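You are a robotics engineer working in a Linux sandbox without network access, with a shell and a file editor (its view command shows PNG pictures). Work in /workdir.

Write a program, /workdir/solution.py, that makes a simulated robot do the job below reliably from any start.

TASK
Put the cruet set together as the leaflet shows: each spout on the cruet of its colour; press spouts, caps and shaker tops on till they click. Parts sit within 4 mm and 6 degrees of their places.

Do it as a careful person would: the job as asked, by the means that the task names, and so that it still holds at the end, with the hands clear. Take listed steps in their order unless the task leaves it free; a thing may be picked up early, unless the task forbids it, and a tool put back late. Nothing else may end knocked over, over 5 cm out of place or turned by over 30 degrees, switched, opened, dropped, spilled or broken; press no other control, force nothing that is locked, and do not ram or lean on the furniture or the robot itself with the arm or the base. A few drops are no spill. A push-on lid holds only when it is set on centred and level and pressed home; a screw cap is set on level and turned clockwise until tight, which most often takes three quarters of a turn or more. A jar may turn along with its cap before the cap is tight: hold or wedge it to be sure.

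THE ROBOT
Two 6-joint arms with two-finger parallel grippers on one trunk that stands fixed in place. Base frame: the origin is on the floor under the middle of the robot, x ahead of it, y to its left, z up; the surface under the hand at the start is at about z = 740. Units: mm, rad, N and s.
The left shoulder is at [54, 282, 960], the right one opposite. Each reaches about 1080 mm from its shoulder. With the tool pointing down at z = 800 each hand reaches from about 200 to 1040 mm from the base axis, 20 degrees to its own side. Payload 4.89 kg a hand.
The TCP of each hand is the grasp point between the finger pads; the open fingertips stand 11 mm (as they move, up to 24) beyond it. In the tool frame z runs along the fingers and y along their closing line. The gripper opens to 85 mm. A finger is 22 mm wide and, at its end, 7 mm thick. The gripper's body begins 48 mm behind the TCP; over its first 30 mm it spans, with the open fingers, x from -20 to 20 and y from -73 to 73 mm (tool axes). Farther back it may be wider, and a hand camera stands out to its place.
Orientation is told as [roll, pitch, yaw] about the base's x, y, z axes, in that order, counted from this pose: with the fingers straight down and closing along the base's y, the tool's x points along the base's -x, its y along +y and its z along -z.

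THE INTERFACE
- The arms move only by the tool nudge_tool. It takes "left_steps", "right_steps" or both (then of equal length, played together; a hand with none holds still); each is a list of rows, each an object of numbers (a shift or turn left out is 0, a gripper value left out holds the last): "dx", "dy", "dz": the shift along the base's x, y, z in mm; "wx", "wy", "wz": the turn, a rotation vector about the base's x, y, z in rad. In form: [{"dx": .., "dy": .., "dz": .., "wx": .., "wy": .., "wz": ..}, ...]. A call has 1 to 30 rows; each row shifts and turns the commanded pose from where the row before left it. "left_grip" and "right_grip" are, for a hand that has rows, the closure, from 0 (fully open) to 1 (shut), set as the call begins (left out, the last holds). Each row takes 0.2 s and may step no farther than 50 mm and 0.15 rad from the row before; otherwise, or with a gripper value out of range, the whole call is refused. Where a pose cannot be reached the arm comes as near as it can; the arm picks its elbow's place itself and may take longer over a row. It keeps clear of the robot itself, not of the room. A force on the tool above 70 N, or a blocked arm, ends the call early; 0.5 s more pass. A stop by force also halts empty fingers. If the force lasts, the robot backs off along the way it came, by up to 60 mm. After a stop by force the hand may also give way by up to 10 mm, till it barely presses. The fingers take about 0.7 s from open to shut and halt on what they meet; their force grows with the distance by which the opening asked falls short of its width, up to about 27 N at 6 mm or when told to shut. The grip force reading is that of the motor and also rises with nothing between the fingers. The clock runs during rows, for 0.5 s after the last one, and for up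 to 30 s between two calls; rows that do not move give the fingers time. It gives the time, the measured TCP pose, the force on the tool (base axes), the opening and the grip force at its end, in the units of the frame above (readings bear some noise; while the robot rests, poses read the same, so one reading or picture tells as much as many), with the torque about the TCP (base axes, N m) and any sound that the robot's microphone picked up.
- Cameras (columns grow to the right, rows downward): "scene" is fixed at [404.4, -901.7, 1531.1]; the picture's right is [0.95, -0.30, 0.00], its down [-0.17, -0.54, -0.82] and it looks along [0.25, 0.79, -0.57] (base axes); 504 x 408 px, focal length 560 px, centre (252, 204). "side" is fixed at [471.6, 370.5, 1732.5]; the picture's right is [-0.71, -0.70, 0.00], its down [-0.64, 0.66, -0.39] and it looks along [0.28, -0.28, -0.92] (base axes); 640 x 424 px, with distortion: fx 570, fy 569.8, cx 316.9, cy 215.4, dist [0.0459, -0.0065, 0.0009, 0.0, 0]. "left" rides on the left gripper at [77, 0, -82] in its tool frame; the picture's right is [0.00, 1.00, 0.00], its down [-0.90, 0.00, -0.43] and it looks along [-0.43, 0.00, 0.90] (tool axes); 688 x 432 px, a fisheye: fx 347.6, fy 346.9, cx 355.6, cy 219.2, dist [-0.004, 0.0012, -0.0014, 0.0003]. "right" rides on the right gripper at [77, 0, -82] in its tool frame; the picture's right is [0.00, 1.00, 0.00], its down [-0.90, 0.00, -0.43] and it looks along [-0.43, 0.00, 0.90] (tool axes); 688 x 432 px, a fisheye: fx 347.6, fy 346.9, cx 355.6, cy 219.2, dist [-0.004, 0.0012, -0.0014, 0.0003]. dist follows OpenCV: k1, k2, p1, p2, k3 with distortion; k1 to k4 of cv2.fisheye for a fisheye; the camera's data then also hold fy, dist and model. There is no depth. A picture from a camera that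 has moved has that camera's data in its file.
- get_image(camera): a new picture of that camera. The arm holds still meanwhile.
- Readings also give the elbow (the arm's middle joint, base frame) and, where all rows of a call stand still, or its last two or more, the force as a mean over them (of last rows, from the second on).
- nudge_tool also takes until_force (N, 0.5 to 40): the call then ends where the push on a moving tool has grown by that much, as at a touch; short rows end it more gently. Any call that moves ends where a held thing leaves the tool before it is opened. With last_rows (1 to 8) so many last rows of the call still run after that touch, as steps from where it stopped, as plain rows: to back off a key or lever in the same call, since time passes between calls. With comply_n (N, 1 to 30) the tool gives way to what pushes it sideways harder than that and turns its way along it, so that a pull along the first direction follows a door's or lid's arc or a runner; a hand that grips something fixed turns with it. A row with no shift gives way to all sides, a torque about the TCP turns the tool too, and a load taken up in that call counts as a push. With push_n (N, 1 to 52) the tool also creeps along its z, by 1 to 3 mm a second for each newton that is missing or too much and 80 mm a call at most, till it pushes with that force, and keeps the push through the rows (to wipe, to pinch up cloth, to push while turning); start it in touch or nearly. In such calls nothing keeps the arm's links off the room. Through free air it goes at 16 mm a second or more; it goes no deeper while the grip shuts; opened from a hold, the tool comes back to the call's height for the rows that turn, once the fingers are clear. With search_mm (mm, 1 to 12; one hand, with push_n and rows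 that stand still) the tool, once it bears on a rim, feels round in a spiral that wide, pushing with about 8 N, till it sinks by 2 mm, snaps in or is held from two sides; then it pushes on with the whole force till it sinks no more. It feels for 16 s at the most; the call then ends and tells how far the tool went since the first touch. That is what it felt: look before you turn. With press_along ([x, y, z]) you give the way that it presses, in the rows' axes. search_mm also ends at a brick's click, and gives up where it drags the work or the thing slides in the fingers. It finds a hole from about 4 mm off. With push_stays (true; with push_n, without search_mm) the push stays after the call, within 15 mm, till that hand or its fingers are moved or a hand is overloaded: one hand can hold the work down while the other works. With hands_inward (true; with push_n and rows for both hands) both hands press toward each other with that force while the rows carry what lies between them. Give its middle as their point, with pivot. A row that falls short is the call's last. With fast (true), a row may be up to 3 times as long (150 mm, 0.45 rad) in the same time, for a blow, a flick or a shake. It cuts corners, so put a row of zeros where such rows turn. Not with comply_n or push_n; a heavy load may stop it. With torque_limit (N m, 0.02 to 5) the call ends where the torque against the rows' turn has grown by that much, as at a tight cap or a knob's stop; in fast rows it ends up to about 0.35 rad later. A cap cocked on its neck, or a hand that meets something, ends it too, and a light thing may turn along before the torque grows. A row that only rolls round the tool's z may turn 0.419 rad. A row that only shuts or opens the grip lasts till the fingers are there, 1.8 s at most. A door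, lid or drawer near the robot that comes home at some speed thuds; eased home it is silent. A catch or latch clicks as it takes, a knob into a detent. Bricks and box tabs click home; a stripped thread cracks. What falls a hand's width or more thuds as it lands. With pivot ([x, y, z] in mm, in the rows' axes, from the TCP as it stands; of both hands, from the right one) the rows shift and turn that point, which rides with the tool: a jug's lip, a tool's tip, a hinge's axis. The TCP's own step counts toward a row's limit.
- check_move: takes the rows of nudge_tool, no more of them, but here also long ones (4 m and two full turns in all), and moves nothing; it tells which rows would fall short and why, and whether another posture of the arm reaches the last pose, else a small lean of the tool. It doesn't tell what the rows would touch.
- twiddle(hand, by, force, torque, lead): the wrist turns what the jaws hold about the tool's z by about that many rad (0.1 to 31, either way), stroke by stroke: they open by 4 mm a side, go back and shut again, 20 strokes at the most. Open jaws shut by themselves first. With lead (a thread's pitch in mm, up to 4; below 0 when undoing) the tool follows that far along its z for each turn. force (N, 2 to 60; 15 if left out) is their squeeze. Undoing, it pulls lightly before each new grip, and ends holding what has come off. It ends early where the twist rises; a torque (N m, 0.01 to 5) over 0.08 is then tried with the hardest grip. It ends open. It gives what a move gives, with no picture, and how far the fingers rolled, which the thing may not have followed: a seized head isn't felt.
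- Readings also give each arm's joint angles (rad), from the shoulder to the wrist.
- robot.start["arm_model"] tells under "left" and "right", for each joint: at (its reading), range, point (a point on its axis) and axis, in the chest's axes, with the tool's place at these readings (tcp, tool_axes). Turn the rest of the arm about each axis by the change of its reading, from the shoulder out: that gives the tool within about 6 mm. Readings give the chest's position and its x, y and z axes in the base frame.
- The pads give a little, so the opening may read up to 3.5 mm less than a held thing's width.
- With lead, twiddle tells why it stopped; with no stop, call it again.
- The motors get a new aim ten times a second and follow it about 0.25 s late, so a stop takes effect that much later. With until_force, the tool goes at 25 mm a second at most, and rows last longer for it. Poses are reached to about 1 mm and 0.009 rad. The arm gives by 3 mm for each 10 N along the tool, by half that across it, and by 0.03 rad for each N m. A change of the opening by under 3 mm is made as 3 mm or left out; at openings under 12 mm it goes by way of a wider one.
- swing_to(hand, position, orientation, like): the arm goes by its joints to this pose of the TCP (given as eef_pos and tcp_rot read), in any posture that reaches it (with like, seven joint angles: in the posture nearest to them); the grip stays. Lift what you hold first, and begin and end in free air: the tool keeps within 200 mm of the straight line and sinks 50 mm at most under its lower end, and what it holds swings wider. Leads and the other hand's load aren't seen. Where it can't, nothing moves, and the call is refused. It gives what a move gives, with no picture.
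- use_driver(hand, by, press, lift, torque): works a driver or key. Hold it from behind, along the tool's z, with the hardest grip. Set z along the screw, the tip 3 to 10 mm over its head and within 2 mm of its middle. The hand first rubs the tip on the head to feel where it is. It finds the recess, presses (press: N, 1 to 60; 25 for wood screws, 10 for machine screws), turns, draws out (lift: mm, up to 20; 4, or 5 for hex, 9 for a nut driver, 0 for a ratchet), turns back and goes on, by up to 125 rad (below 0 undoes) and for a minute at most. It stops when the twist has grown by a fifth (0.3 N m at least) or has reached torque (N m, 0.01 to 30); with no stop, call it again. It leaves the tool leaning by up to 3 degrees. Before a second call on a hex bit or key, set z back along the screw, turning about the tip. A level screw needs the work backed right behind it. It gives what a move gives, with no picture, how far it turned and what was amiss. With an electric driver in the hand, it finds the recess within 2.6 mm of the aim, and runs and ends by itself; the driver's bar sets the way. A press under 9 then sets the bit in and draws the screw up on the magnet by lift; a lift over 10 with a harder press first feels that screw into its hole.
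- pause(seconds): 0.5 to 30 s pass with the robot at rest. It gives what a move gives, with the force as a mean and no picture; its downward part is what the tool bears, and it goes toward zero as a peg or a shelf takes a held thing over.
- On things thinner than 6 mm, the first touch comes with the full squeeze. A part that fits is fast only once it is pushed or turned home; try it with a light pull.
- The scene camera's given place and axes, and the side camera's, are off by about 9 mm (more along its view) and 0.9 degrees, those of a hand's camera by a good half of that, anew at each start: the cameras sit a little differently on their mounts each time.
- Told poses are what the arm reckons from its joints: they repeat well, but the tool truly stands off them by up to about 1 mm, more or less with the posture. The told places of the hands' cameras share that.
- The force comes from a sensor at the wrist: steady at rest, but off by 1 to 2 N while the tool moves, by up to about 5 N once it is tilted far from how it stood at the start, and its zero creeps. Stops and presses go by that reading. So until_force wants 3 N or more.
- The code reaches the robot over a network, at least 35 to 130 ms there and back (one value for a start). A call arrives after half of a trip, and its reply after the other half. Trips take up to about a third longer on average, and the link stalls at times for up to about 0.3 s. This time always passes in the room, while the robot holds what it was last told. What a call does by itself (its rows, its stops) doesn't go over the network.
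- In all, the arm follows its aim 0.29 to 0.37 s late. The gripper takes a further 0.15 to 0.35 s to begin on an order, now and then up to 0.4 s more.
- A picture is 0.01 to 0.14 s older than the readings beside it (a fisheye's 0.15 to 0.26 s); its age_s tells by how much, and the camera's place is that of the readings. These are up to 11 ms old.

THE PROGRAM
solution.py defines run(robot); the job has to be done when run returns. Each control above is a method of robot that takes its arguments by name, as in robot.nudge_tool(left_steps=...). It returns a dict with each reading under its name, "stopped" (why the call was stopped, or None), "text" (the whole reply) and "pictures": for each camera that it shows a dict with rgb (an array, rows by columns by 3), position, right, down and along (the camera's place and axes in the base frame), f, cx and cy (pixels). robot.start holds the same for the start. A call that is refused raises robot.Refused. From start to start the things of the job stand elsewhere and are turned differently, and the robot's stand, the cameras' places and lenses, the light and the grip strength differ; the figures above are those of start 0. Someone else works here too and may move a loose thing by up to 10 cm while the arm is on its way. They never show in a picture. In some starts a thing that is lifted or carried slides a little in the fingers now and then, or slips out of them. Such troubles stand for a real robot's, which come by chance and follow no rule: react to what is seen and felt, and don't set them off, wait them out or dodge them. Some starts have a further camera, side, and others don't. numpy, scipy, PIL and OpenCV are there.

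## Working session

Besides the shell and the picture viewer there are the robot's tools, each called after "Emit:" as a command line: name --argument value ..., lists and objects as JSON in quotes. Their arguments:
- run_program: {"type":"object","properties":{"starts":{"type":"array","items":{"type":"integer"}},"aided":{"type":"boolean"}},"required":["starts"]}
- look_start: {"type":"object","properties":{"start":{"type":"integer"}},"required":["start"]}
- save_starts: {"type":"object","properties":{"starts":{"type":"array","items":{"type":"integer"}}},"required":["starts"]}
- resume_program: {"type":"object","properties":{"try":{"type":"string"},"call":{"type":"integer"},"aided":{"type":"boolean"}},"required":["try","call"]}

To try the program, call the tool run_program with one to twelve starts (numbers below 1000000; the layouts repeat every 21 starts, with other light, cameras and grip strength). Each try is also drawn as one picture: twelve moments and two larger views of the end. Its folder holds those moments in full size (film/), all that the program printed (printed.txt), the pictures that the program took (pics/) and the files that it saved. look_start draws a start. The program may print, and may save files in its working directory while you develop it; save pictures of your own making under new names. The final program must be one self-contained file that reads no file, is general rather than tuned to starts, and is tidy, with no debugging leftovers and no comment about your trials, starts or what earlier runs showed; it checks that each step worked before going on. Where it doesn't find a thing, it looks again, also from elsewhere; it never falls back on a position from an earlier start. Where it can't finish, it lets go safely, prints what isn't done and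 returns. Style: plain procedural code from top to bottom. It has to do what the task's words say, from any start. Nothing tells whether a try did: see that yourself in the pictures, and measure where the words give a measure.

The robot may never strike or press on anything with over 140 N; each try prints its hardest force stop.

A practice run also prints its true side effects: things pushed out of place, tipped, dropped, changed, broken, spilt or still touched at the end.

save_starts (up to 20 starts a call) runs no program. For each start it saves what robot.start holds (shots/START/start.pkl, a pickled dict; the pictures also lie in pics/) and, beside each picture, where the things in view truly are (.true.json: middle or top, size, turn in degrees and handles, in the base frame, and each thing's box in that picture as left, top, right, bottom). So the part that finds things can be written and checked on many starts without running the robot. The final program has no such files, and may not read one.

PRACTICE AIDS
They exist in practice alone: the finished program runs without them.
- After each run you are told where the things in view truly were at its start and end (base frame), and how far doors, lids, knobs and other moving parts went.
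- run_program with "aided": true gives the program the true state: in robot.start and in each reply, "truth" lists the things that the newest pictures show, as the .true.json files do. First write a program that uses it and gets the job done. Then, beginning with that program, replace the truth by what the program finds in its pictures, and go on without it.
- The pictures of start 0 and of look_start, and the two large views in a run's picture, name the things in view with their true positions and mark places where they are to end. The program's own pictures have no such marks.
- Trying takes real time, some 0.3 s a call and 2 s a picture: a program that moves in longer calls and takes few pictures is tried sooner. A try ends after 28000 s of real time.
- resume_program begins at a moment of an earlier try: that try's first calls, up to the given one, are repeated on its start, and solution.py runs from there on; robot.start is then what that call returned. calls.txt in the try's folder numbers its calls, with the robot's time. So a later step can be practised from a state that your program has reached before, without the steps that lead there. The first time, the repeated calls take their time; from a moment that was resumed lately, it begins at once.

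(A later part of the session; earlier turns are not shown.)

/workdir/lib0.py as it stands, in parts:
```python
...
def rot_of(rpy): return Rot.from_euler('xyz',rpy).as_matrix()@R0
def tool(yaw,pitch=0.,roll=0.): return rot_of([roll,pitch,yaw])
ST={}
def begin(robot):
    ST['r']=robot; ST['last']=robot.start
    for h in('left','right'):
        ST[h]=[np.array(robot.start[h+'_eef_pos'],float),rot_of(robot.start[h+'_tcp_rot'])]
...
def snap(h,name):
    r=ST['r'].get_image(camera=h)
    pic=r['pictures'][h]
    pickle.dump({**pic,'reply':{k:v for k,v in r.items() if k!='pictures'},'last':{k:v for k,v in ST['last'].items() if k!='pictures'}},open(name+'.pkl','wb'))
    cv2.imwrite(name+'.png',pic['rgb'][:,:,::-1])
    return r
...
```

Emit:
run_program --starts '[6]' --aided true

```text
start 6: the program ran to its end; ended at 91 s after 79 calls; force stops 0; side effects: none; picture: runs/003_start6/film.png
truly, at the start (base frame, mm): marble cruet stand middle [863.0, 18.0, 763.0], turned -137.0 degrees; short divider middle [1028.0, 252.0, 761.0], turned -138.0 degrees; short divider middle [1065.0, 212.0, 761.0], turned -138.0 degrees; long divider middle [1102.0, 171.0, 761.0], turned -138.0 degrees; brown soy cruet middle [757.0, -156.0, 788.0], turned -135.0 degrees; blue vinegar cruet middle [700.0, -212.0, 788.0], turned -135.0 degrees; yellow patis cruet middle [643.0, -269.0, 788.0], turned -135.0 degrees; red ketchup cruet middle [700.0, -99.0, 788.0], turned -135.0 degrees; square salt shaker middle [626.0, -114.0, 788.0], turned 134.0 degrees; square pepper shaker middle [587.0, -212.0, 788.0], turned -135.0 degrees; brown cruet spout middle [486.0, -105.0, 760.0], turned -170.0 degrees; white spout cap middle [1011.0, 383.0, 752.0],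 turned -138.0 degrees; blue cruet spout middle [631.0, -20.0, 760.0], turned -135.0 degrees; white spout cap middle [974.0, 349.0, 752.0], turned -138.0 degrees; yellow cruet spout middle [571.0, -49.0, 760.0], turned -56.0 degrees; white spout cap middle [937.0, 316.0, 752.0], turned -138.0 degrees
truly, at the end (base frame, mm): marble cruet stand middle [863.0, 18.0, 763.0], turned -137.0 degrees; short divider middle [1005.0, 272.0, 761.0], turned -140.0 degrees; short divider middle [1040.0, 229.0, 761.0], turned -140.0 degrees; long divider middle [1075.0, 187.0, 761.0], turned -140.0 degrees; brown soy cruet middle [757.0, -156.0, 788.0], turned -135.0 degrees; blue vinegar cruet middle [700.0, -212.0, 788.0], turned -135.0 degrees; yellow patis cruet middle [643.0, -269.0, 788.0], turned -135.0 degrees; red ketchup cruet middle [700.0, -99.0, 788.0], turned -135.0 degrees; square salt shaker middle [626.0, -114.0, 788.0], turned 134.0 degrees; square pepper shaker middle [587.0, -212.0, 788.0], turned -135.0 degrees; brown cruet spout middle [486.0, -105.0, 760.0], turned -170.0 degrees; white spout cap middle [994.0, 402.0, 752.0], turned -140.0 degrees; blue cruet spout middle [631.0, -20.0, 760.0], turned -135.0 degrees; white spout cap middle [955.0, 370.0, 752.0], turned -140.0 degrees; yellow cruet spout middle [571.0, -49.0, 760.0], turned -56.0 degrees; white spout cap middle [917.0, 338.0, 752.0], turned -140.0 degrees
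t hand): the force on the tool changed by as much as was asked; the commanded pose now lies on the row's line, as far along as the tool got"]
rows 2 {} t=73.6 p=[780.2, 200.0, 764.0] rot=[-0.001, 0.0, -0.402] F=[0.1, -0.5, 0.4] T=[0.07, 0.02, 0.02] w=0.0 g=30.0 stop=None []
go left [780. 200. 790.] -> [780.2, 200.1, 789.6] [0.0, 0.0, -0.402] None []
rows 10 {'until_force': 20} t=76.8 p=[780.3, 200.2, 764.2] rot=[-0.001, 0.002, -0.402] F=[-1.1, -1.0, 1.9] T=[0.11, -0.05, 0.01] w=0.0 g=29.6 stop=stopped in row 9 (left hand): the force on the tool changed by as much as was asked; the commanded pose now lies on the row's line, as far along as the tool got ["stopped in row 9 (left hand): the force on the tool changed by as much as was asked; the commanded pose now lies on the row's line, as far along as the tool got"]
rows 2 {} t=77.9 p=[780.3, 200.3, 764.2] rot=[-0.001, 0.0, -0.402] F=[-0.5, -0.8, 0.5] T=[0.12, -0.05, 0.02] w=0.0 g=30.1 stop=None []
rows 2 {} t=79.0 p=[780.3, 200.3, 764.2] rot=[-0.001, 0.0, -0.402] F=[-0.5, -1.1, 0.6] T=[0.16, -0.06, 0.01] w=0.0 g=29.6 stop=None []
rows 2 {} t=80.1 p=[780.2, 200.3, 765.2] rot=[-0.001, 0.0, -0.402] F=[-0.3, -0.6, 0.2] T=[0.1, -0.05, 0.0] w=0.0 g=29.6 stop=None []
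rows 2 {} t=81.2 p=[780.2, 200.3, 765.2] rot=[-0.001, 0.0, -0.402] F=[-0.4, -0.7, 0.1] T=[0.11, -0.05, 0.0] w=0.0 g=29.5 stop=None []
go left [780. 200. 820.] -> [779.5, 200.0, 820.4] [0.0, 0.0, -0.402] None []
[[1011.0, 383.0, 752.0], [974.0, 349.0, 752.0], [937.0, 316.0, 752.0]]
go left [903.7 315.6 800. ] -> [904.2, 315.6, 800.0] [-0.005, -0.199, -0.841] None []
rows 10 {'until_force': 4} t=86.0 p=[904.6, 315.7, 769.7] rot=[-0.003, -0.199, -0.841] F=[-1.0, -0.9, 1.1] T=[0.14, -0.07, 0.05] w=0.0 g=29.7 stop=stopped in row 8 (left hand): the force on the tool changed by as much as was asked; the commanded pose now lies on the row's line, as far along as the tool got ["stopped in row 8 (left hand): the force on the tool changed by as much as was asked; the commanded pose now lies on the row's line, as far along as the tool got"]
rows 1 {} t=86.9 p=[904.4, 315.7, 770.8] rot=[-0.003, -0.199, -0.841] F=[-0.2, -1.3, -0.3] T=[0.2, -0.02, 0.04] w=0.0 g=29.3 stop=None []
rows 10 {'until_force': 15} t=89.6 p=[877.1, 345.6, 770.3] rot=[-0.003, -0.201, -0.841] F=[0.2, -2.7, 0.6] T=[0.26, -0.06, 0.05] w=0.0 g=29.9 stop=None []
rows 3 {} t=91.0 p=[877.0, 345.8, 830.7] rot=[-0.003, -0.199, -0.841] F=[0.2, -0.9, -1.1] T=[0.11, 0.03, -0.01] w=0.0 g=29.5 stop=None []
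```

```bash
cd /workdir; d=$(ls -d runs/*start6 | tail -1); cut -c1-260 $d/printed.txt | sed 's/, /,/g'
```

```text
go right [ 330 -420 1150] -> [329.6,-419.2,1149.8] [-0.002,-0.004,0.003] None []
go left [ 783.   38. 1050.] -> [782.9,38.1,1048.9] [0.0,0.007,-0.703] None []
rows 1 {} t=5.3 p=[782.9,38.0,1049.6] rot=[0.0,0.005,-0.701] F=[-0.4,-0.5,-0.9] T=[0.07,-0.05,-0.01] w=85.2 g=0.1 stop=None []
rows 1 {} t=6.2 p=[782.9,38.1,1049.7] rot=[0.0,0.005,-0.701] F=[-0.5,-0.7,-1.2] T=[0.11,-0.07,-0.01] w=85.2 g=0.1 stop=None []
rows 1 {} t=7.1 p=[782.9,38.0,1049.7] rot=[0.0,0.005,-0.701] F=[-0.3,-0.5,-1.3] T=[0.08,-0.04,-0.01] w=85.2 g=0.1 stop=None []
rows 1 {} t=8.0 p=[783.9,38.2,1049.6] rot=[0.0,0.005,-0.701] F=[0.1,-0.4,-0.6] T=[0.06,0.01,0.0] w=85.2 g=0.1 stop=None []
rows 1 {} t=8.9 p=[783.9,38.2,1049.5] rot=[0.0,0.005,-0.701] F=[0.1,-0.6,-0.5] T=[0.08,0.01,-0.01] w=85.2 g=0.0 stop=None []
rows 1 {} t=9.8 p=[783.9,38.2,1049.6] rot=[0.0,0.005,-0.701] F=[0.1,-0.4,-0.7] T=[0.07,0.01,0.0] w=85.2 g=0.2 stop=None []
go left [823.  38. 920.] -> [823.8,38.7,919.7] [-0.002,-0.003,-2.201] None []
go left [823.  38. 920.] -> [822.7,37.7,919.7] [0.0,-0.002,-1.197] None []
go left [823.  38. 920.] -> [822.7,37.8,919.7] [0.0,-0.002,-0.199] None []
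go left [823.  38. 920.] -> [822.7,37.9,919.5] [0.002,-0.002,0.798] None []
go left [823.  38. 920.] -> [822.9,37.9,920.4] [0.002,-0.002,1.803] None []
go left [823.  38. 920.] -> [822.8,37.2,921.1] [0.0,-0.447,-0.405] None []
go left [763.  78. 900.] -> [762.4,78.7,899.7] [0.403,0.0,-0.396] None []
go left [763. 168. 900.] -> [763.1,167.6,900.0] [0.002,0.0,-0.401] None []
go left [780. 200. 790.] -> [780.5,200.9,789.8] [0.0,0.002,-0.401] None []
rows 1 {'left_grip': 0} t=31.4 p=[780.2,200.9,789.6] rot=[0.0,0.0,-0.401] F=[-0.6,-0.6,0.4] T=[0.09,-0.08,0.01] w=85.2 g=0.1 stop=None []
rows 10 {'until_force': 4} t=34.0 p=[780.6,200.6,751.0] rot=[0.0,0.0,-0.401] F=[-0.3,0.0,0.8] T=[0.01,-0.04,0.03] w=85.2 g=0.2 stop=stopped in row 10 (left hand): the force on the tool changed by as much as was asked; the commanded pose now lies on the
rows 2 {} t=35.1 p=[780.6,200.6,751.0] rot=[0.0,0.0,-0.4] F=[-0.3,-0.2,0.2] T=[0.04,-0.06,0.02] w=85.2 g=0.1 stop=None []
go left [780. 200. 790.] -> [779.6,199.9,790.1] [0.0,0.0,-0.402] None []
rows 1 {'left_grip': 0.2} t=37.7 p=[779.6,199.8,789.6] rot=[0.0,0.0,-0.402] F=[0.2,-0.2,-0.6] T=[0.03,0.03,0.0] w=68.5 g=0.1 stop=None []
rows 10 {'until_force': 4} t=40.1 p=[779.4,200.0,757.0] rot=[0.0,0.0,-0.402] F=[-0.5,-0.2,2.3] T=[0.03,-0.06,0.01] w=68.5 g=0.2 stop=stopped in row 9 (left hand): the force on the tool changed by as much as was asked; the commanded pose now lies on the
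rows 2 {} t=41.1 p=[779.3,200.0,757.0] rot=[0.0,0.0,-0.4] F=[-0.3,0.0,1.4] T=[0.03,-0.07,0.02] w=68.5 g=0.0 stop=None []
go left [780. 200. 790.] -> [780.6,200.0,789.5] [0.002,0.0,-0.401] None []
rows 1 {'left_grip': 0.4} t=43.3 p=[780.5,199.9,789.7] rot=[0.002,-0.002,-0.401] F=[-0.3,0.0,-0.6] T=[0.0,-0.04,-0.01] w=51.1 g=0.1 stop=None []
rows 10 {'until_force': 4} t=45.6 p=[780.5,199.8,760.8] rot=[0.0,0.0,-0.401] F=[-0.4,-0.4,1.5] T=[0.06,-0.04,0.01] w=51.1 g=0.2 stop=stopped in row 8 (left hand): the force on the tool changed by as much as was asked; the commanded pose now lies on the
rows 2 {} t=46.6 p=[780.5,199.8,760.8] rot=[0.0,0.0,-0.401] F=[-0.1,-0.4,0.8] T=[0.08,0.01,0.0] w=51.1 g=0.1 stop=None []
go left [780. 200. 790.] -> [779.9,199.8,789.6] [0.002,-0.002,-0.399] None []
rows 1 {'left_grip': 0.5} t=48.8 p=[779.9,199.7,789.9] rot=[0.002,-0.002,-0.401] F=[0.2,-0.3,-0.5] T=[0.05,0.04,0.0] w=42.5 g=0.1 stop=None []
rows 10 {'until_force': 4} t=51.0 p=[780.1,199.9,762.4] rot=[0.0,0.0,-0.401] F=[0.1,-0.6,1.6] T=[0.09,0.03,0.01] w=42.5 g=0.1 stop=stopped in row 8 (left hand): the force on the tool changed by as much as was asked; the commanded pose now lies on the r
rows 2 {} t=52.1 p=[780.0,199.9,762.4] rot=[0.002,-0.002,-0.401] F=[-0.2,-0.4,1.2] T=[0.09,0.01,0.0] w=42.5 g=0.0 stop=None []
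go left [780. 200. 790.] -> [779.9,199.8,789.6] [0.002,-0.002,-0.401] None []
rows 1 {'left_grip': 0.6} t=54.3 p=[779.9,199.8,789.8] rot=[0.002,-0.002,-0.401] F=[-0.2,-0.2,-0.4] T=[0.04,-0.03,-0.02] w=34.4 g=0.1 stop=None []
rows 10 {'until_force': 4} t=56.4 p=[779.5,200.0,763.2] rot=[0.0,-0.002,-0.401] F=[0.1,-0.5,0.6] T=[0.08,-0.01,0.02] w=34.4 g=0.1 stop=stopped in row 8 (left hand): the force on the tool changed by as much as was asked; the commanded pose now lies on t
rows 2 {} t=57.5 p=[779.5,199.9,763.3] rot=[0.002,-0.002,-0.401] F=[0.1,-0.1,0.1] T=[0.02,0.01,0.01] w=34.4 g=0.1 stop=None []
go left [780. 200. 790.] -> [780.5,200.0,789.9] [0.0,0.0,-0.401] None []
rows 1 {'left_grip': 0.8} t=59.7 p=[780.5,199.9,790.1] rot=[-0.001,0.002,-0.402] F=[-0.3,-0.4,0.9] T=[0.07,-0.04,-0.02] w=17.1 g=0.0 stop=None []
rows 10 {'until_force': 4} t=61.8 p=[780.9,200.1,764.4] rot=[-0.001,0.002,-0.402] F=[-0.8,0.4,0.7] T=[-0.01,-0.04,0.02] w=17.1 g=0.1 stop=stopped in row 7 (left hand): the force on the tool changed by as much as was asked; the commanded pose now lies o
rows 2 {} t=62.9 p=[780.9,200.1,764.4] rot=[-0.001,0.002,-0.402] F=[-0.5,0.4,0.3] T=[-0.04,-0.04,0.02] w=17.1 g=0.1 stop=None []
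go left [780. 200. 790.] -> [779.1,200.0,789.9] [-0.001,0.002,-0.402] None []
rows 1 {'left_grip': 0.9} t=65.0 p=[779.2,199.9,790.2] rot=[-0.001,0.0,-0.402] F=[0.1,-0.4,-0.7] T=[0.06,0.02,-0.01] w=8.7 g=0.0 stop=None []
rows 10 {'until_force': 4} t=67.1 p=[779.2,199.7,764.6] rot=[-0.001,0.002,-0.402] F=[-0.1,-1.2,0.5] T=[0.16,-0.01,0.02] w=8.7 g=0.3 stop=stopped in row 7 (left hand): the force on the tool changed by as much as was asked; the commanded pose now lies on
rows 2 {} t=68.2 p=[779.2,199.7,764.6] rot=[-0.001,0.0,-0.402] F=[-0.7,-1.2,-0.2] T=[0.17,-0.09,0.02] w=8.7 g=0.0 stop=None []
go left [780. 200. 790.] -> [780.3,200.1,789.4] [-0.001,0.0,-0.402] None []
rows 1 {'left_grip': 1.0} t=70.4 p=[780.2,200.0,789.7] rot=[-0.001,0.0,-0.402] F=[-0.1,0.3,-0.9] T=[-0.04,-0.01,-0.01] w=0.0 g=29.2 stop=None []
rows 10 {'until_force': 4} t=72.5 p=[780.2,200.0,764.0] rot=[-0.001,0.0,-0.402] F=[-0.2,-0.3,1.4] T=[0.03,-0.02,0.02] w=0.0 g=29.3 stop=stopped in row 8 (left hand): the force on the tool changed by as much as was asked; the commanded pose now lies on 
rows 2 {} t=73.6 p=[780.2,200.0,764.0] rot=[-0.001,0.0,-0.402] F=[0.1,-0.5,0.4] T=[0.07,0.02,0.02] w=0.0 g=30.0 stop=None []
go left [780. 200. 790.] -> [780.2,200.1,789.6] [0.0,0.0,-0.402] None []
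rows 10 {'until_force': 20} t=76.8 p=[780.3,200.2,764.2] rot=[-0.001,0.002,-0.402] F=[-1.1,-1.0,1.9] T=[0.11,-0.05,0.01] w=0.0 g=29.6 stop=stopped in row 9 (left hand): the force on the tool changed by as much as was asked; the commanded pose now lies 
rows 2 {} t=77.9 p=[780.3,200.3,764.2] rot=[-0.001,0.0,-0.402] F=[-0.5,-0.8,0.5] T=[0.12,-0.05,0.02] w=0.0 g=30.1 stop=None []
rows 2 {} t=79.0 p=[780.3,200.3,764.2] rot=[-0.001,0.0,-0.402] F=[-0.5,-1.1,0.6] T=[0.16,-0.06,0.01] w=0.0 g=29.6 stop=None []
rows 2 {} t=80.1 p=[780.2,200.3,765.2] rot=[-0.001,0.0,-0.402] F=[-0.3,-0.6,0.2] T=[0.1,-0.05,0.0] w=0.0 g=29.6 stop=None []
rows 2 {} t=81.2 p=[780.2,200.3,765.2] rot=[-0.001,0.0,-0.402] F=[-0.4,-0.7,0.1] T=[0.11,-0.05,0.0] w=0.0 g=29.5 stop=None []
go left [780. 200. 820.] -> [779.5,200.0,820.4] [0.0,0.0,-0.402] None []
[[1011.0,383.0,752.0],[974.0,349.0,752.0],[937.0,316.0,752.0]]
go left [903.7 315.6 800. ] -> [904.2,315.6,800.0] [-0.005,-0.199,-0.841] None []
rows 10 {'until_force': 4} t=86.0 p=[904.6,315.7,769.7] rot=[-0.003,-0.199,-0.841] F=[-1.0,-0.9,1.1] T=[0.14,-0.07,0.05] w=0.0 g=29.7 stop=stopped in row 8 (left hand): the force on the tool changed by as much as was asked; the commanded pose now lies 
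rows 1 {} t=86.9 p=[904.4,315.7,770.8] rot=[-0.003,-0.199,-0.841] F=[-0.2,-1.3,-0.3] T=[0.2,-0.02,0.04] w=0.0 g=29.3 stop=None []
rows 10 {'until_force': 15} t=89.6 p=[877.1,345.6,770.3] rot=[-0.003,-0.201,-0.841] F=[0.2,-2.7,0.6] T=[0.26,-0.06,0.05] w=0.0 g=29.9 stop=None []
rows 3 {} t=91.0 p=[877.0,345.8,830.7] rot=[-0.003,-0.199,-0.841] F=[0.2,-0.9,-1.1] T=[0.11,0.03,-0.01] w=0.0 g=29.5 stop=None []
```

```bash
cd /workdir
cat lib0.py > solution.py; cat >> solution.py <<'E'
def run(robot):
    begin(robot)
    L='left'
    def step(row,n=1):
        r=robot.nudge_tool(left_steps=[dict(zip(('dx','dy','dz','wx','wy','wz'),map(float,row)))]*n); ST['last']=r
        return r
    p0=np.array(robot.start['left_eef_pos']); cmd=p0.copy()
    d=np.array([800,100,900.])-cmd
    r=step(d/10,10); cmd+=d
    for ax in range(3):
        out=[]
        for i in range(22):
            v=np.zeros(3); v[ax]=0.2 if i<14 else -0.2
            r=step(v); cmd+=v
            out.append(np.round(np.array(r['left_eef_pos'])-[800,100,900],1).tolist())
        print(ax,'cmd',cmd,out)
    out=[]
    for i in range(14):
        r=step([0,0,0,0,0,0.001]); out.append(r['left_tcp_rot'])
    print(out)
    rng=np.random.default_rng(0)
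    for i in range(14):
        v=np.array([800,100,900.])+rng.uniform(-15,15,3)-cmd
        r=step(v); cmd+=v; a=np.array(r['left_eef_pos'])-cmd
        r=step([0,0,0]); b=np.array(r['left_eef_pos'])-cmd
        print(np.round(cmd,2),np.round(v,0),np.round(a,2),np.round(b,2),r['left_tcp_rot'])
E
python3 - <<'E'
import pickle,glob,numpy as np
from lib0 import rot_of
from scipy.spatial.transform import Rotation as Rot
for f in sorted(glob.glob('runs/003_start6/c*.pkl'))+sorted(glob.glob('runs/002_start0/t*.pkl')):
    p=pickle.load(open(f,'rb'));h='right' if 'teal' in f else 'left';l=p['last'];R=rot_of(l[h+'_tcp_rot'])
    C=np.array([p['right'],p['down'],p['along']]).T
    print(f[-9:],np.round(R.T@(p['position']-l[h+'_eef_pos']),1),np.round(Rot.from_matrix(R.T@C).as_euler('xyz',degrees=True),2),p['age_s'])
E
```

```text
t6/c0.pkl [ 77.6   0.3 -82.2] [-2.553e+01 -2.000e-02  9.007e+01] 0.223
t6/c1.pkl [ 77.1  -0.5 -82. ] [-2.550e+01  1.000e-02  9.008e+01] 0.213
t6/c2.pkl [ 77.2  -0.1 -81.7] [-2.547e+01 -6.000e-02  9.005e+01] 0.217
t6/c3.pkl [ 77.3   0.4 -81.9] [-2.542e+01 -2.000e-02  9.006e+01] 0.231
t6/c4.pkl [ 76.7   0.6 -81.9] [-2.539e+01 -3.000e-02  9.000e+01] 0.211
t6/c5.pkl [ 76.4  -0.  -82.1] [-2.548e+01  6.000e-02  9.009e+01] 0.215
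t6/c6.pkl [ 77.1   0.3 -82. ] [-2.541e+01  1.000e-02  8.998e+01] 0.227
t6/c7.pkl [ 77.3   0.5 -81.7] [-2.553e+01  3.000e-02  9.013e+01] 0.209
t6/c8.pkl [ 77.8   1.  -81.7] [-2.543e+01 -9.000e-02  9.003e+01] 0.214
teal0.pkl [ 75.9  -0.  -80.6] [-25.49   0.    90.01] 0.214
teal1.pkl [ 76.1  -0.  -80.6] [-2.542e+01  2.000e-02  9.002e+01] 0.235
tray0.pkl [ 77.2   0.4 -82.1] [-2.547e+01  1.000e-02  8.994e+01] 0.193
tray1.pkl [ 77.4   0.6 -82.1] [-25.46  -0.09  90.  ] 0.208
tray2.pkl [ 77.6   0.5 -81.8] [-2.545e+01 -1.000e-02  9.006e+01] 0.183
```

Emit:
run_program --starts '[6]'

```text
start 6: the program ran to its end; ended at 99 s after 109 calls; force stops 0; side effects: none; picture: runs/004_start6/film.png
truly, at the start (base frame, mm): marble cruet stand middle [863.0, 18.0, 763.0], turned -137.0 degrees; short divider middle [1028.0, 252.0, 761.0], turned -138.0 degrees; short divider middle [1065.0, 212.0, 761.0], turned -138.0 degrees; long divider middle [1102.0, 171.0, 761.0], turned -138.0 degrees; brown soy cruet middle [757.0, -156.0, 788.0], turned -135.0 degrees; blue vinegar cruet middle [700.0, -212.0, 788.0], turned -135.0 degrees; yellow patis cruet middle [643.0, -269.0, 788.0], turned -135.0 degrees; red ketchup cruet middle [700.0, -99.0, 788.0], turned -135.0 degrees; square salt shaker middle [626.0, -114.0, 788.0], turned 134.0 degrees; square pepper shaker middle [587.0, -212.0, 788.0], turned -135.0 degrees; brown cruet spout middle [486.0, -105.0, 760.0], turned -170.0 degrees; white spout cap middle [1011.0, 383.0, 752.0], turned -138.0 degrees; blue cruet spout middle [631.0, -20.0, 760.0], turned -135.0 degrees; white spout cap middle [974.0, 349.0, 752.0], turned -138.0 degrees; yellow cruet spout middle [571.0, -49.0, 760.0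], turned -56.0 degrees; white spout cap middle [937.0, 316.0, 752.0], turned -138.0 degrees
truly, at the end (base frame, mm): marble cruet stand middle [863.0, 18.0, 763.0], turned -137.0 degrees; short divider middle [1028.0, 252.0, 761.0], turned -138.0 degrees; short divider middle [1065.0, 212.0, 761.0], turned -138.0 degrees; long divider middle [1102.0, 171.0, 761.0], turned -138.0 degrees; brown soy cruet middle [757.0, -156.0, 788.0], turned -135.0 degrees; blue vinegar cruet middle [700.0, -212.0, 788.0], turned -135.0 degrees; yellow patis cruet middle [643.0, -269.0, 788.0], turned -135.0 degrees; red ketchup cruet middle [700.0, -99.0, 788.0], turned -135.0 degrees; square salt shaker middle [626.0, -114.0, 788.0], turned 134.0 degrees; square pepper shaker middle [587.0, -212.0, 788.0], turned -135.0 degrees; brown cruet spout middle [486.0, -105.0, 760.0], turned -170.0 degrees; white spout cap middle [1011.0, 383.0, 752.0], turned -138.0 degrees; blue cruet spout middle [631.0, -20.0, 760.0], turned -135.0 degrees; white spout cap middle [974.0, 349.0, 752.0], turned -138.0 degrees; yellow cruet spout middle [571.0, -49.0, 760.0], turned -56.0 degrees; white spout cap middle [937.0, 316.0, 752.0], turned -138.0 degrees
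2.3, 0.4, -0.2], [2.3, 0.4, -0.2], [1.2, 0.2, -0.2]]
1 cmd [801.2 101.2 900. ] [[1.2, 0.2, -0.3], [1.2, 0.2, -0.3], [1.3, 1.1, -0.3], [1.3, 1.1, -0.3], [1.3, 1.1, -0.3], [1.3, 1.1, -0.3], [1.3, 1.1, -0.3], [1.1, 2.1, -0.2], [1.1, 2.1, -0.2], [1.1, 2.1, -0.2], [1.1, 2.1, -0.2], [1.1, 2.1, -0.2], [1.9, 3.1, -0.3], [1.9, 3.0, -0.2], [1.9, 3.0, -0.3], [1.9, 3.0, -0.2], [1.9, 3.0, -0.2], [1.9, 3.0, -0.2], [1.7, 1.8, -0.2], [1.7, 1.8, -0.2], [1.7, 1.8, -0.2], [1.7, 1.8, -0.2]]
2 cmd [801.2 101.2 901.2] [[1.7, 1.8, -0.2], [1.7, 1.8, -0.2], [1.7, 1.8, -0.2], [2.0, 1.9, 0.9], [2.1, 1.9, 0.9], [2.1, 1.9, 0.9], [2.1, 1.9, 0.9], [2.1, 1.9, 0.9], [2.1, 1.9, 0.9], [1.9, 1.9, 2.2], [1.9, 1.9, 2.1], [1.9, 1.9, 2.1], [1.9, 1.9, 2.1], [1.9, 1.9, 2.1], [1.8, 1.9, 2.1], [1.9, 1.9, 2.1], [1.9, 1.9, 2.1], [1.9, 1.9, 2.1], [1.9, 1.9, 2.1], [1.8, 1.9, 2.1], [1.9, 2.1, 0.9], [1.8, 2.1, 1.0]]
[[0.0, 0.0, -0.001], [0.0, 0.0, -0.001], [0.0, 0.0, -0.001], [0.0, 0.0, -0.001], [0.0, 0.0, -0.001], [0.0, 0.0, 0.007], [0.0, 0.0, 0.007], [0.0, 0.0, 0.007], [0.0, 0.0, 0.007], [0.0, 0.0, 0.007], [0.0, 0.0, 0.007], [0.0, 0.0, 0.007], [0.0, 0.0, 0.007], [0.0, 0.0, 0.015]]
[804.11  93.09 886.23] [  3.  -8. -15.] [-0.11  0.11 -0.53] [-0.01  0.11 -0.43] [0.0, 0.0, 0.015]
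[785.5  109.4  912.38] [-19.  16.  26.] [ 0.    0.3  -0.08] [ 0.1   0.2  -0.18] [0.0, 0.0, 0.015]
[803.2  106.88 901.31] [ 18.  -3. -11.] [ 0.5   0.32 -0.41] [ 0.    0.42 -0.11] [0.0, 0.0, 0.015]
[813.05 109.48 885.08] [ 10.   3. -16.] [ 0.45  0.62 -0.08] [0.35 0.62 0.02] [0.0, 0.0, 0.015]
[810.72  86.01 906.89] [ -2. -23.  22.] [ 0.28  0.49 -0.09] [ 0.28  0.39 -0.19] [0.0, 0.0, 0.015]
[790.27 110.9  901.24] [-20.  25.  -6.] [ 0.23  0.7  -0.44] [-0.17  0.5  -0.14] [0.0, 0.0, 0.015]
[793.99  97.68 885.85] [  4. -13. -15.] [ 0.61  0.62 -0.25] [ 0.41  0.52 -0.25] [0.0, 0.0, 0.015]
[788.73 105.12 904.42] [-5.  7. 19.] [ 0.17 -0.22  0.08] [ 0.27 -0.22 -0.02] [0.0, 0.0, 0.015]
[803.46  96.51 914.92] [15. -9. 11.] [ 0.44  0.39 -0.62] [ 0.34  0.49 -0.12] [0.0, 0.0, 0.015]
[814.43 105.57 904.51] [ 11.   9. -10.] [0.07 0.33 0.39] [0.57 0.33 0.09] [0.0, 0.0, 0.015]
[805.65  96.67 889.05] [ -9.  -9. -15.] [ 0.15  0.53 -0.05] [ 0.05  0.43 -0.15] [0.0, 0.0, 0.015]
[806.64 100.76 894.31] [1. 4. 5.] [-0.44  0.34 -0.31] [ 0.06  0.24 -0.21] [0.0, 0.0, 0.015]
[799.58 111.68 913.02] [-7. 11. 19.] [-0.48  0.62 -0.62] [-0.38  0.52 -0.52] [0.0, 0.0, 0.015]
[795.73 102.15 894.66] [ -4. -10. -18.] [ 0.07  0.15 -0.56] [-0.03  0.05 -0.36] [0.0, 0.0, 0.015]
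```

```bash
cd /workdir
cat > vis0.py <<'E'
import numpy as np,cv2,pickle
from scipy.spatial.transform import Rotation as Rot
from scipy.optimize import least_squares
def load(f): return pickle.load(open(f,'rb'))
def cam_of(p,he=np.zeros(6)):
    C=np.array([p['right'],p['down'],p['along']]).T
    u,_,vt=np.linalg.svd(C);C=u@vt
    return dict(p,C=C@Rot.from_rotvec(he[3:]).as_matrix(),o=np.array(p['position'])+C@he[:3])
def project(c,P):
    Q=(np.asarray(P,float)-c['o'])@c['C']
    r=np.hypot(Q[...,0],Q[...,1])+1e-9;t=np.arctan2(r,Q[...,2]);k=c['dist'];t2=t*t
    s=t*(1+t2*(k[0]+t2*(k[1]+t2*(k[2]+t2*k[3]))))/r
    return np.stack([c['cx']+c['f']*s*Q[...,0],c['cy']+c['fy']*s*Q[...,1]],-1)
def ray(c,uv):
    uv=np.asarray(uv,float);x=(uv[...,0]-c['cx'])/c['f'];y=(uv[...,1]-c['cy'])/c['fy']
    d=np.hypot(x,y)+1e-12;t=d.copy();k=c['dist']
    for _ in range(5): t2=t*t;t=d/(1+t2*(k[0]+t2*(k[1]+t2*(k[2]+t2*k[3]))))
    return np.stack([np.sin(t)*x/d,np.sin(t)*y/d,np.cos(t)],-1)@c['C'].T
def hit(c,uv,z):
    d=ray(c,uv);return c['o']+d*((z-c['o'][2])/d[...,2])[...,None]
def ortho(c,o,ex,ey,w,h,res):
    X,Y=np.meshgrid((np.arange(int(w/res))+.5)*res-w/2,(np.arange(int(h/res))+.5)*res-h/2)
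    uv=project(c,np.array(o)+X[...,None]*np.array(ex)-Y[...,None]*np.array(ey)).astype(np.float32)
    return cv2.remap(c['rgb'],uv[...,0],uv[...,1],cv2.INTER_CUBIC)
def ba(pics,verbose=True):
    sift=cv2.SIFT_create(contrastThreshold=0.02);F=[]
    for p in pics:
        g=cv2.cvtColor(p['rgb'],cv2.COLOR_RGB2GRAY)
        k,d=sift.detectAndCompute(g,None);F.append((np.array([a.pt for a in k])-0.25,d))
    M=[]
    cams=[cam_of(p) for p in pics]
    def gap(ca,cb,a,b):
        ra,rb=ray(ca,a),ray(cb,b);n=np.cross(ra,rb);s=np.linalg.norm(n,axis=1);n/=s[:,None];d=cb['o']-ca['o']
        ta=(np.cross(d,rb)*n).sum(1)/s;tb=(np.cross(d,ra)*n).sum(1)/s
        return n@d*347/np.hypot(ta,tb),ca['o']+ra*ta[:,None]
    for i in range(len(pics)):
        for j in range(i):
            m=[a for a,b in cv2.BFMatcher().knnMatch(F[i][1],F[j][1],k=2) if a.distance<0.75*b.distance]
            if not m: continue
            a=F[i][0][[x.queryIdx for x in m]];b=F[j][0][[x.trainIdx for x in m]]
            e,P=gap(cams[i],cams[j],a,b);ok=(abs(e)<15)&(P[:,2]>700)&(P[:,2]<850)&(np.linalg.norm(a-b,axis=1)>3)
            if ok.sum()>4: M.append((i,j,a[ok],b[ok]))
    def f(x):
        cs=[cam_of(p,x) for p in pics]
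        return np.concatenate([gap(cs[i],cs[j],a,b)[0] for i,j,a,b in M])
    x=np.zeros(6)
    for sc in (3,1,0.5):
        r=least_squares(f,x,loss='cauchy',f_scale=sc,x_scale=[1,1,1,.003,.003,.003]);x=r.x
    if verbose:
        print(len(r.fun),'med',np.median(abs(r.fun)),'he',np.round(x[:3],2),np.round(np.degrees(x[3:]),3))
        k=0
        for i,j,a,b in M: print((i,j,len(a),round(float(np.median(r.fun[k:k+len(a)])),2)),end=' ');k+=len(a)
        print()
    return x
E
python3 - <<'E'
from vis0 import *
pics=[load(f'runs/003_start6/c{i}.pkl') for i in range(9)]
he=ba(pics); np.save('he6.npy',he)
ba(pics[1:7],True)
a=np.radians(-137);ex=[np.cos(a),np.sin(a),0];ey=[-np.sin(a),np.cos(a),0]
ims=[ortho(cam_of(pics[i],he),[863,18,786],ex,ey,240,150,0.25) for i in (2,3,4,6)]
for im in ims:
    for x in (-93,93,-81,81,-28,28): cv2.line(im,(int(480+x*4),0),(int(480+x*4),30),(0,0,255),1)
    for y in (-65,65,-53,53,0): cv2.line(im,(0,int(300+y*4)),(30,int(300+y*4)),(0,0,255),1)
cv2.imwrite('v/a.png',np.vstack([np.hstack(ims[:2]),np.hstack(ims[2:])])[:,:,::-1])
E
```

```text
6744 med 0.27240159682064513 he [3.55 4.73 5.49] [ 0.03   0.125 -0.066]
(1, 0, 115, -0.14) (2, 0, 145, -0.08) (2, 1, 395, 0.15) (3, 0, 190, -0.48) (3, 1, 320, -0.17) (3, 2, 393, -0.15) (4, 0, 133, -0.15) (4, 1, 353, -0.31) (4, 2, 281, -0.04) (4, 3, 364, 0.04) (5, 0, 66, 0.35) (5, 1, 290, -0.06) (5, 2, 245, 0.17) (5, 3, 260, 0.12) (5, 4, 340, -0.08) (6, 0, 153, 0.02) (6, 1, 250, 0.05) (6, 2, 334, -0.12) (6, 3, 483, 0.17) (6, 4, 316, 0.14) (6, 5, 211, 0.09) (7, 0, 53, -0.51) (7, 1, 81, 0.0) (7, 2, 116, -0.02) (7, 3, 172, -0.08) (7, 4, 88, -0.28) (7, 5, 71, -0.18) (7, 6, 246, -0.01) (8, 0, 22, 0.34) (8, 1, 20, 1.78) (8, 2, 44, 1.11) (8, 3, 34, 0.53) (8, 4, 11, 0.59) (8, 5, 11, 1.14) (8, 6, 63, 0.14) (8,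 7, 75, -0.3) 
4835 med 0.23452267428905474 he [ 4.23 -0.69 -9.83] [-0.057  0.099 -0.093]
(1, 0, 395, 0.06) (2, 0, 320, -0.13) (2, 1, 393, -0.09) (3, 0, 353, -0.19) (3, 1, 281, 0.02) (3, 2, 364, 0.04) (4, 0, 290, 0.02) (4, 1, 245, 0.14) (4, 2, 260, 0.07) (4, 3, 340, -0.12) (5, 0, 250, 0.01) (5, 1, 334, -0.07) (5, 2, 483, 0.12) (5, 3, 316, 0.11) (5, 4, 211, -0.03) 
```

View /workdir/v/a.png

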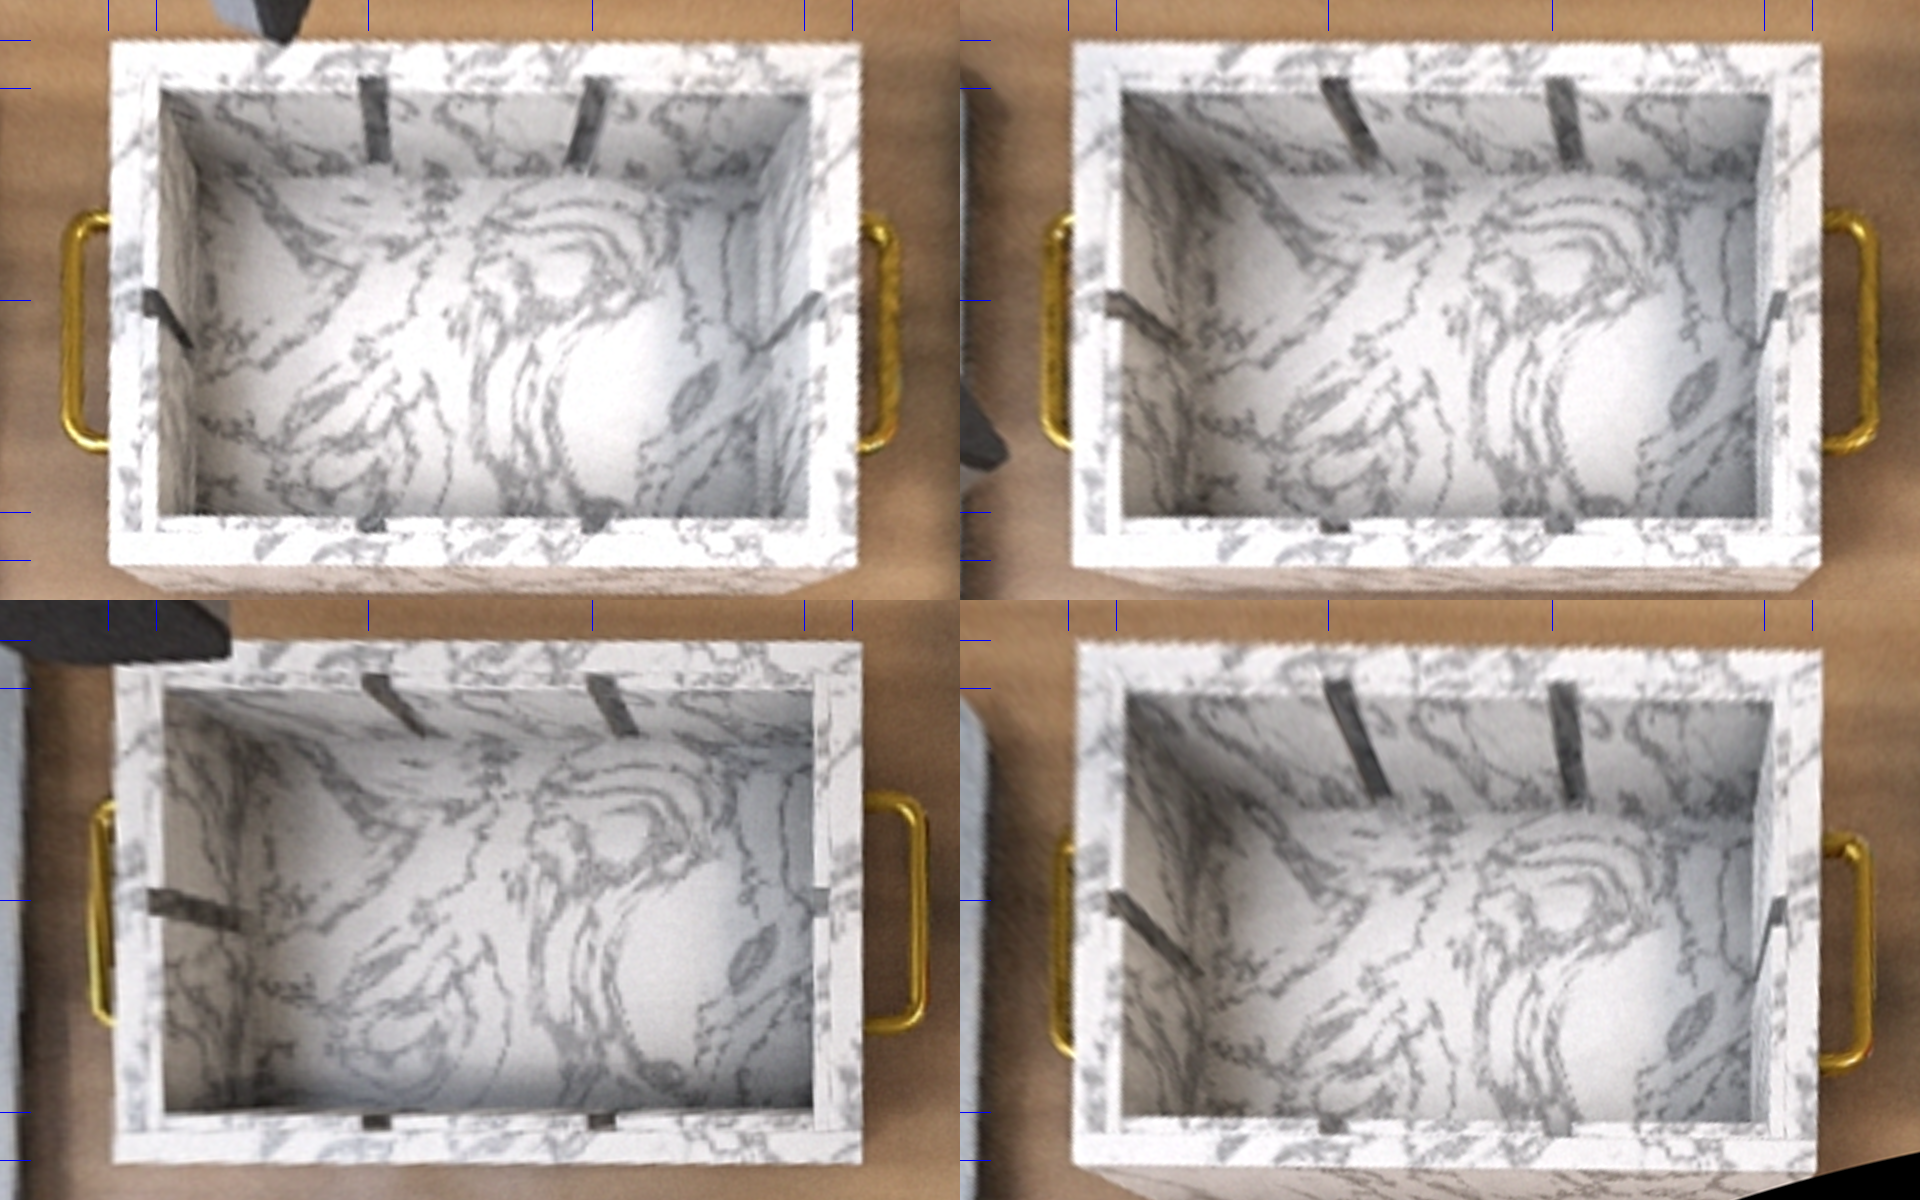

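```bash
cd /workdir
cat lib0.py > solution.py; cat >> solution.py <<'E'
def mv(p,R=None,still=2,h='left',**kw):
    p0,Ra=ST[h]
    if R is None: R=Ra
    d=np.array(p,float)-p0; w=Rot.from_matrix(R@Ra.T).as_rotvec()
    n=int(max(1,np.ceil(np.linalg.norm(d)/45),np.ceil(np.linalg.norm(w)/0.14)))
    row=dict(zip(('dx','dy','dz','wx','wy','wz'),map(float,np.r_[d,w]/n)))
    rs=[row]*n+[{'dx':0.}]*still
    while rs:
        r=ST['r'].nudge_tool(**{h+'_steps':rs[:30]},**kw); rs=rs[30:]
    ST['last']=r; ST[h]=[np.array(p,float),R]
    return r
def run(robot):
    begin(robot)
    L='left'
    mv([330,-420,1150],tool(0),h='right')
    c=np.array([794,96,0.]); P=np.array([780,110,900.])
    mv(P,tool(0))
    for i in range(16):
        t=P+np.array([0.15,0.15,0.15])*i
        mv(t+[4,4,4],tool(0.001*i+0.03),still=0)
        r=mv(t,tool(0.001*i))
        print(np.round(t-P,2),np.round(r['left_eef_pos']-P,1),r['left_tcp_rot'],np.round(r['left_eef_pos']-t,2))
    mv(c+[-80,20,1050],tool(-0.7)); snap(L,'c0')
    for i,a in enumerate((-2.2,-1.2,-0.2,0.8,1.8)):
        mv(c+[-10,0,880],tool(a),still=3); snap(L,f'c{i+1}')
    mv(c+[-40,20,900],tool(-0.4,-0.45),still=3); snap(L,'c6')
    mv(c+[-40,60,900],tool(-0.4,0,-0.4),still=3); snap(L,'c7')
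    mv(c+[40,-10,880],tool(-0.4,0.4,0),still=3); snap(L,'c8')
    a=np.radians(-37); e=np.array([np.cos(a),np.sin(a),0]); n=np.array([-e[1],e[0],0])
    mv(c+[0,0,830]+e*30,tool(a),still=3); snap(L,'s0')
    mv(c+[0,0,830]+n*20,tool(a+np.pi/2),still=3); snap(L,'s1')
    mv(c+[0,0,900],tool(a),still=0)
    a=np.radians(-39); e=np.array([np.cos(a),np.sin(a),0]); n=np.array([-e[1],e[0],0])
    d=np.array([974,265,0.])
    mv(d-e*40+[0,0,860],tool(a,-0.3),still=3); snap(L,'d0')
    mv(d-e*40+[0,0,800],tool(a,-0.6),still=3); snap(L,'d1')
    mv(d+e*10+[0,0,810],tool(a,-0.7),still=3); snap(L,'d2')
    mv(d-n*40+[0,0,815],tool(a+np.pi/2,-0.5),still=3); snap(L,'d3')
    mv(d-e*100+[0,0,790],tool(a,-0.5),still=3); snap(L,'d4')
    mv(d-e*100+[0,0,920],tool(a,0),still=0)
    a=np.radians(-46); e=np.array([np.cos(a),np.sin(a),0]); n=np.array([-e[1],e[0],0])
    d=np.array([602,10,0.])
    mv(d+[0,0,920],tool(a),still=3); snap(L,'b0')
    mv(d+[0,0,800],tool(a),still=3); snap(L,'b1')
    mv(d-e*10+[0,0,790],tool(a,-0.8),still=3); snap(L,'b2')
    mv(d+e*40+[0,0,880],tool(a,-0.6),still=3); snap(L,'b3')
    d=np.array([670,-70,0.])
    mv(d+[0,0,870],tool(a),still=3); snap(L,'b4')
    mv(d+e*60+[0,0,880],tool(a),still=3); snap(L,'b5')
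E
```

```text
(no output)
```

Emit:
run_program --starts '[0]'

```text
start 0: the program ran to its end; ended at 105 s after 80 calls; force stops 0; side effects: none; picture: runs/005_start0/film.png
truly, at the start (base frame, mm): marble cruet stand middle [794.0, 96.0, 763.0], turned 143.0 degrees; short divider middle [974.0, 265.0, 761.0], turned -129.0 degrees; short divider middle [1017.0, 231.0, 761.0], turned -129.0 degrees; long divider middle [1060.0, 196.0, 761.0], turned -129.0 degrees; brown soy cruet middle [726.0, -127.0, 788.0], turned -136.0 degrees; blue vinegar cruet middle [669.0, -183.0, 788.0], turned -136.0 degrees; yellow patis cruet middle [605.0, -245.0, 788.0], turned 180.0 degrees; red ketchup cruet middle [670.0, -70.0, 788.0], turned -136.0 degrees; square salt shaker middle [613.0, -126.0, 788.0], turned -136.0 degrees; square pepper shaker middle [556.0, -181.0, 788.0], turned -136.0 degrees; brown cruet spout middle [474.0, -72.0, 760.0], turned -27.0 degrees; white spout cap middle [936.0, 391.0, 752.0], turned -129.0 degrees; blue cruet spout middle [602.0, 10.0, 760.0], turned -136.0 degrees; white spout cap middle [905.0, 352.0, 752.0], turned -129.0 degrees; yellow cruet spout middle [491.0, -139.0, 760.0], turned 55.0 degrees; white spout cap middle [874.0, 313.0, 752.0], turned -129.0 degrees
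truly, at the end (base frame, mm): marble cruet stand middle [794.0, 96.0, 763.0], turned 143.0 degrees; short divider middle [974.0, 265.0, 761.0], turned -129.0 degrees; short divider middle [1017.0, 231.0, 761.0], turned -129.0 degrees; long divider middle [1060.0, 196.0, 761.0], turned -129.0 degrees; brown soy cruet middle [726.0, -127.0, 788.0], turned -136.0 degrees; blue vinegar cruet middle [669.0, -183.0, 788.0], turned -136.0 degrees; yellow patis cruet middle [605.0, -245.0, 788.0], turned 180.0 degrees; red ketchup cruet middle [670.0, -70.0, 788.0], turned -136.0 degrees; square salt shaker middle [613.0, -126.0, 788.0], turned -136.0 degrees; square pepper shaker middle [556.0, -181.0, 788.0], turned -136.0 degrees; brown cruet spout middle [474.0, -72.0, 760.0], turned -27.0 degrees; white spout cap middle [936.0, 391.0, 752.0], turned -129.0 degrees; blue cruet spout middle [602.0, 10.0, 760.0], turned -136.0 degrees; white spout cap middle [905.0, 352.0, 752.0], turned -129.0 degrees; yellow cruet spout middle [491.0, -139.0, 760.0], turned 55.0 degrees; white spout cap middle [874.0, 313.0, 752.0], turned -129.0 degrees
[0. 0. 0.] [0.  0.1 0.6] [0.0, -0.002, -0.002] [0.  0.1 0.6]
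[0.15 0.15 0.15] [0.  0.7 0.4] [0.0, -0.002, 0.002] [-0.15  0.55  0.25]
[0.3 0.3 0.3] [1.1 1.1 1. ] [0.0, -0.001, 0.002] [0.8 0.8 0.7]
[0.45 0.45 0.45] [1.1 0.7 0.6] [-0.002, -0.002, 0.002] [0.65 0.25 0.15]
[0.6 0.6 0.6] [1.3 0.7 0.8] [-0.002, -0.002, 0.005] [0.7 0.1 0.2]
[0.75 0.75 0.75] [1.  0.8 0.7] [-0.002, -0.002, 0.007] [ 0.25  0.05 -0.05]
[0.9 0.9 0.9] [1.3 1.1 0.9] [-0.002, -0.002, 0.007] [0.4 0.2 0. ]
[1.05 1.05 1.05] [1.1 1.4 1.3] [-0.002, 0.0, 0.009] [0.05 0.35 0.25]
[1.2 1.2 1.2] [1.2 1.5 1.6] [-0.002, 0.0, 0.009] [0.  0.3 0.4]
[1.35 1.35 1.35] [1.4 1.6 1.3] [-0.002, -0.002, 0.01] [ 0.05  0.25 -0.05]
[1.5 1.5 1.5] [1.6 1.8 1.5] [-0.002, -0.002, 0.009] [0.1 0.3 0. ]
[1.65 1.65 1.65] [1.9 2.2 1.7] [-0.002, 0.0, 0.012] [0.25 0.55 0.05]
[1.8 1.8 1.8] [1.9 1.8 1.5] [-0.002, 0.0, 0.014] [ 0.1  0.  -0.3]
[1.95 1.95 1.95] [1.7 2.8 1.8] [-0.002, 0.0, 0.014] [-0.25  0.85 -0.15]
[2.1 2.1 2.1] [1.9 2.4 2.1] [-0.002, 0.0, 0.012] [-0.2  0.3  0. ]
[2.25 2.25 2.25] [2.3 2.3 2. ] [-0.002, 0.0, 0.014] [ 0.05  0.05 -0.25]
```

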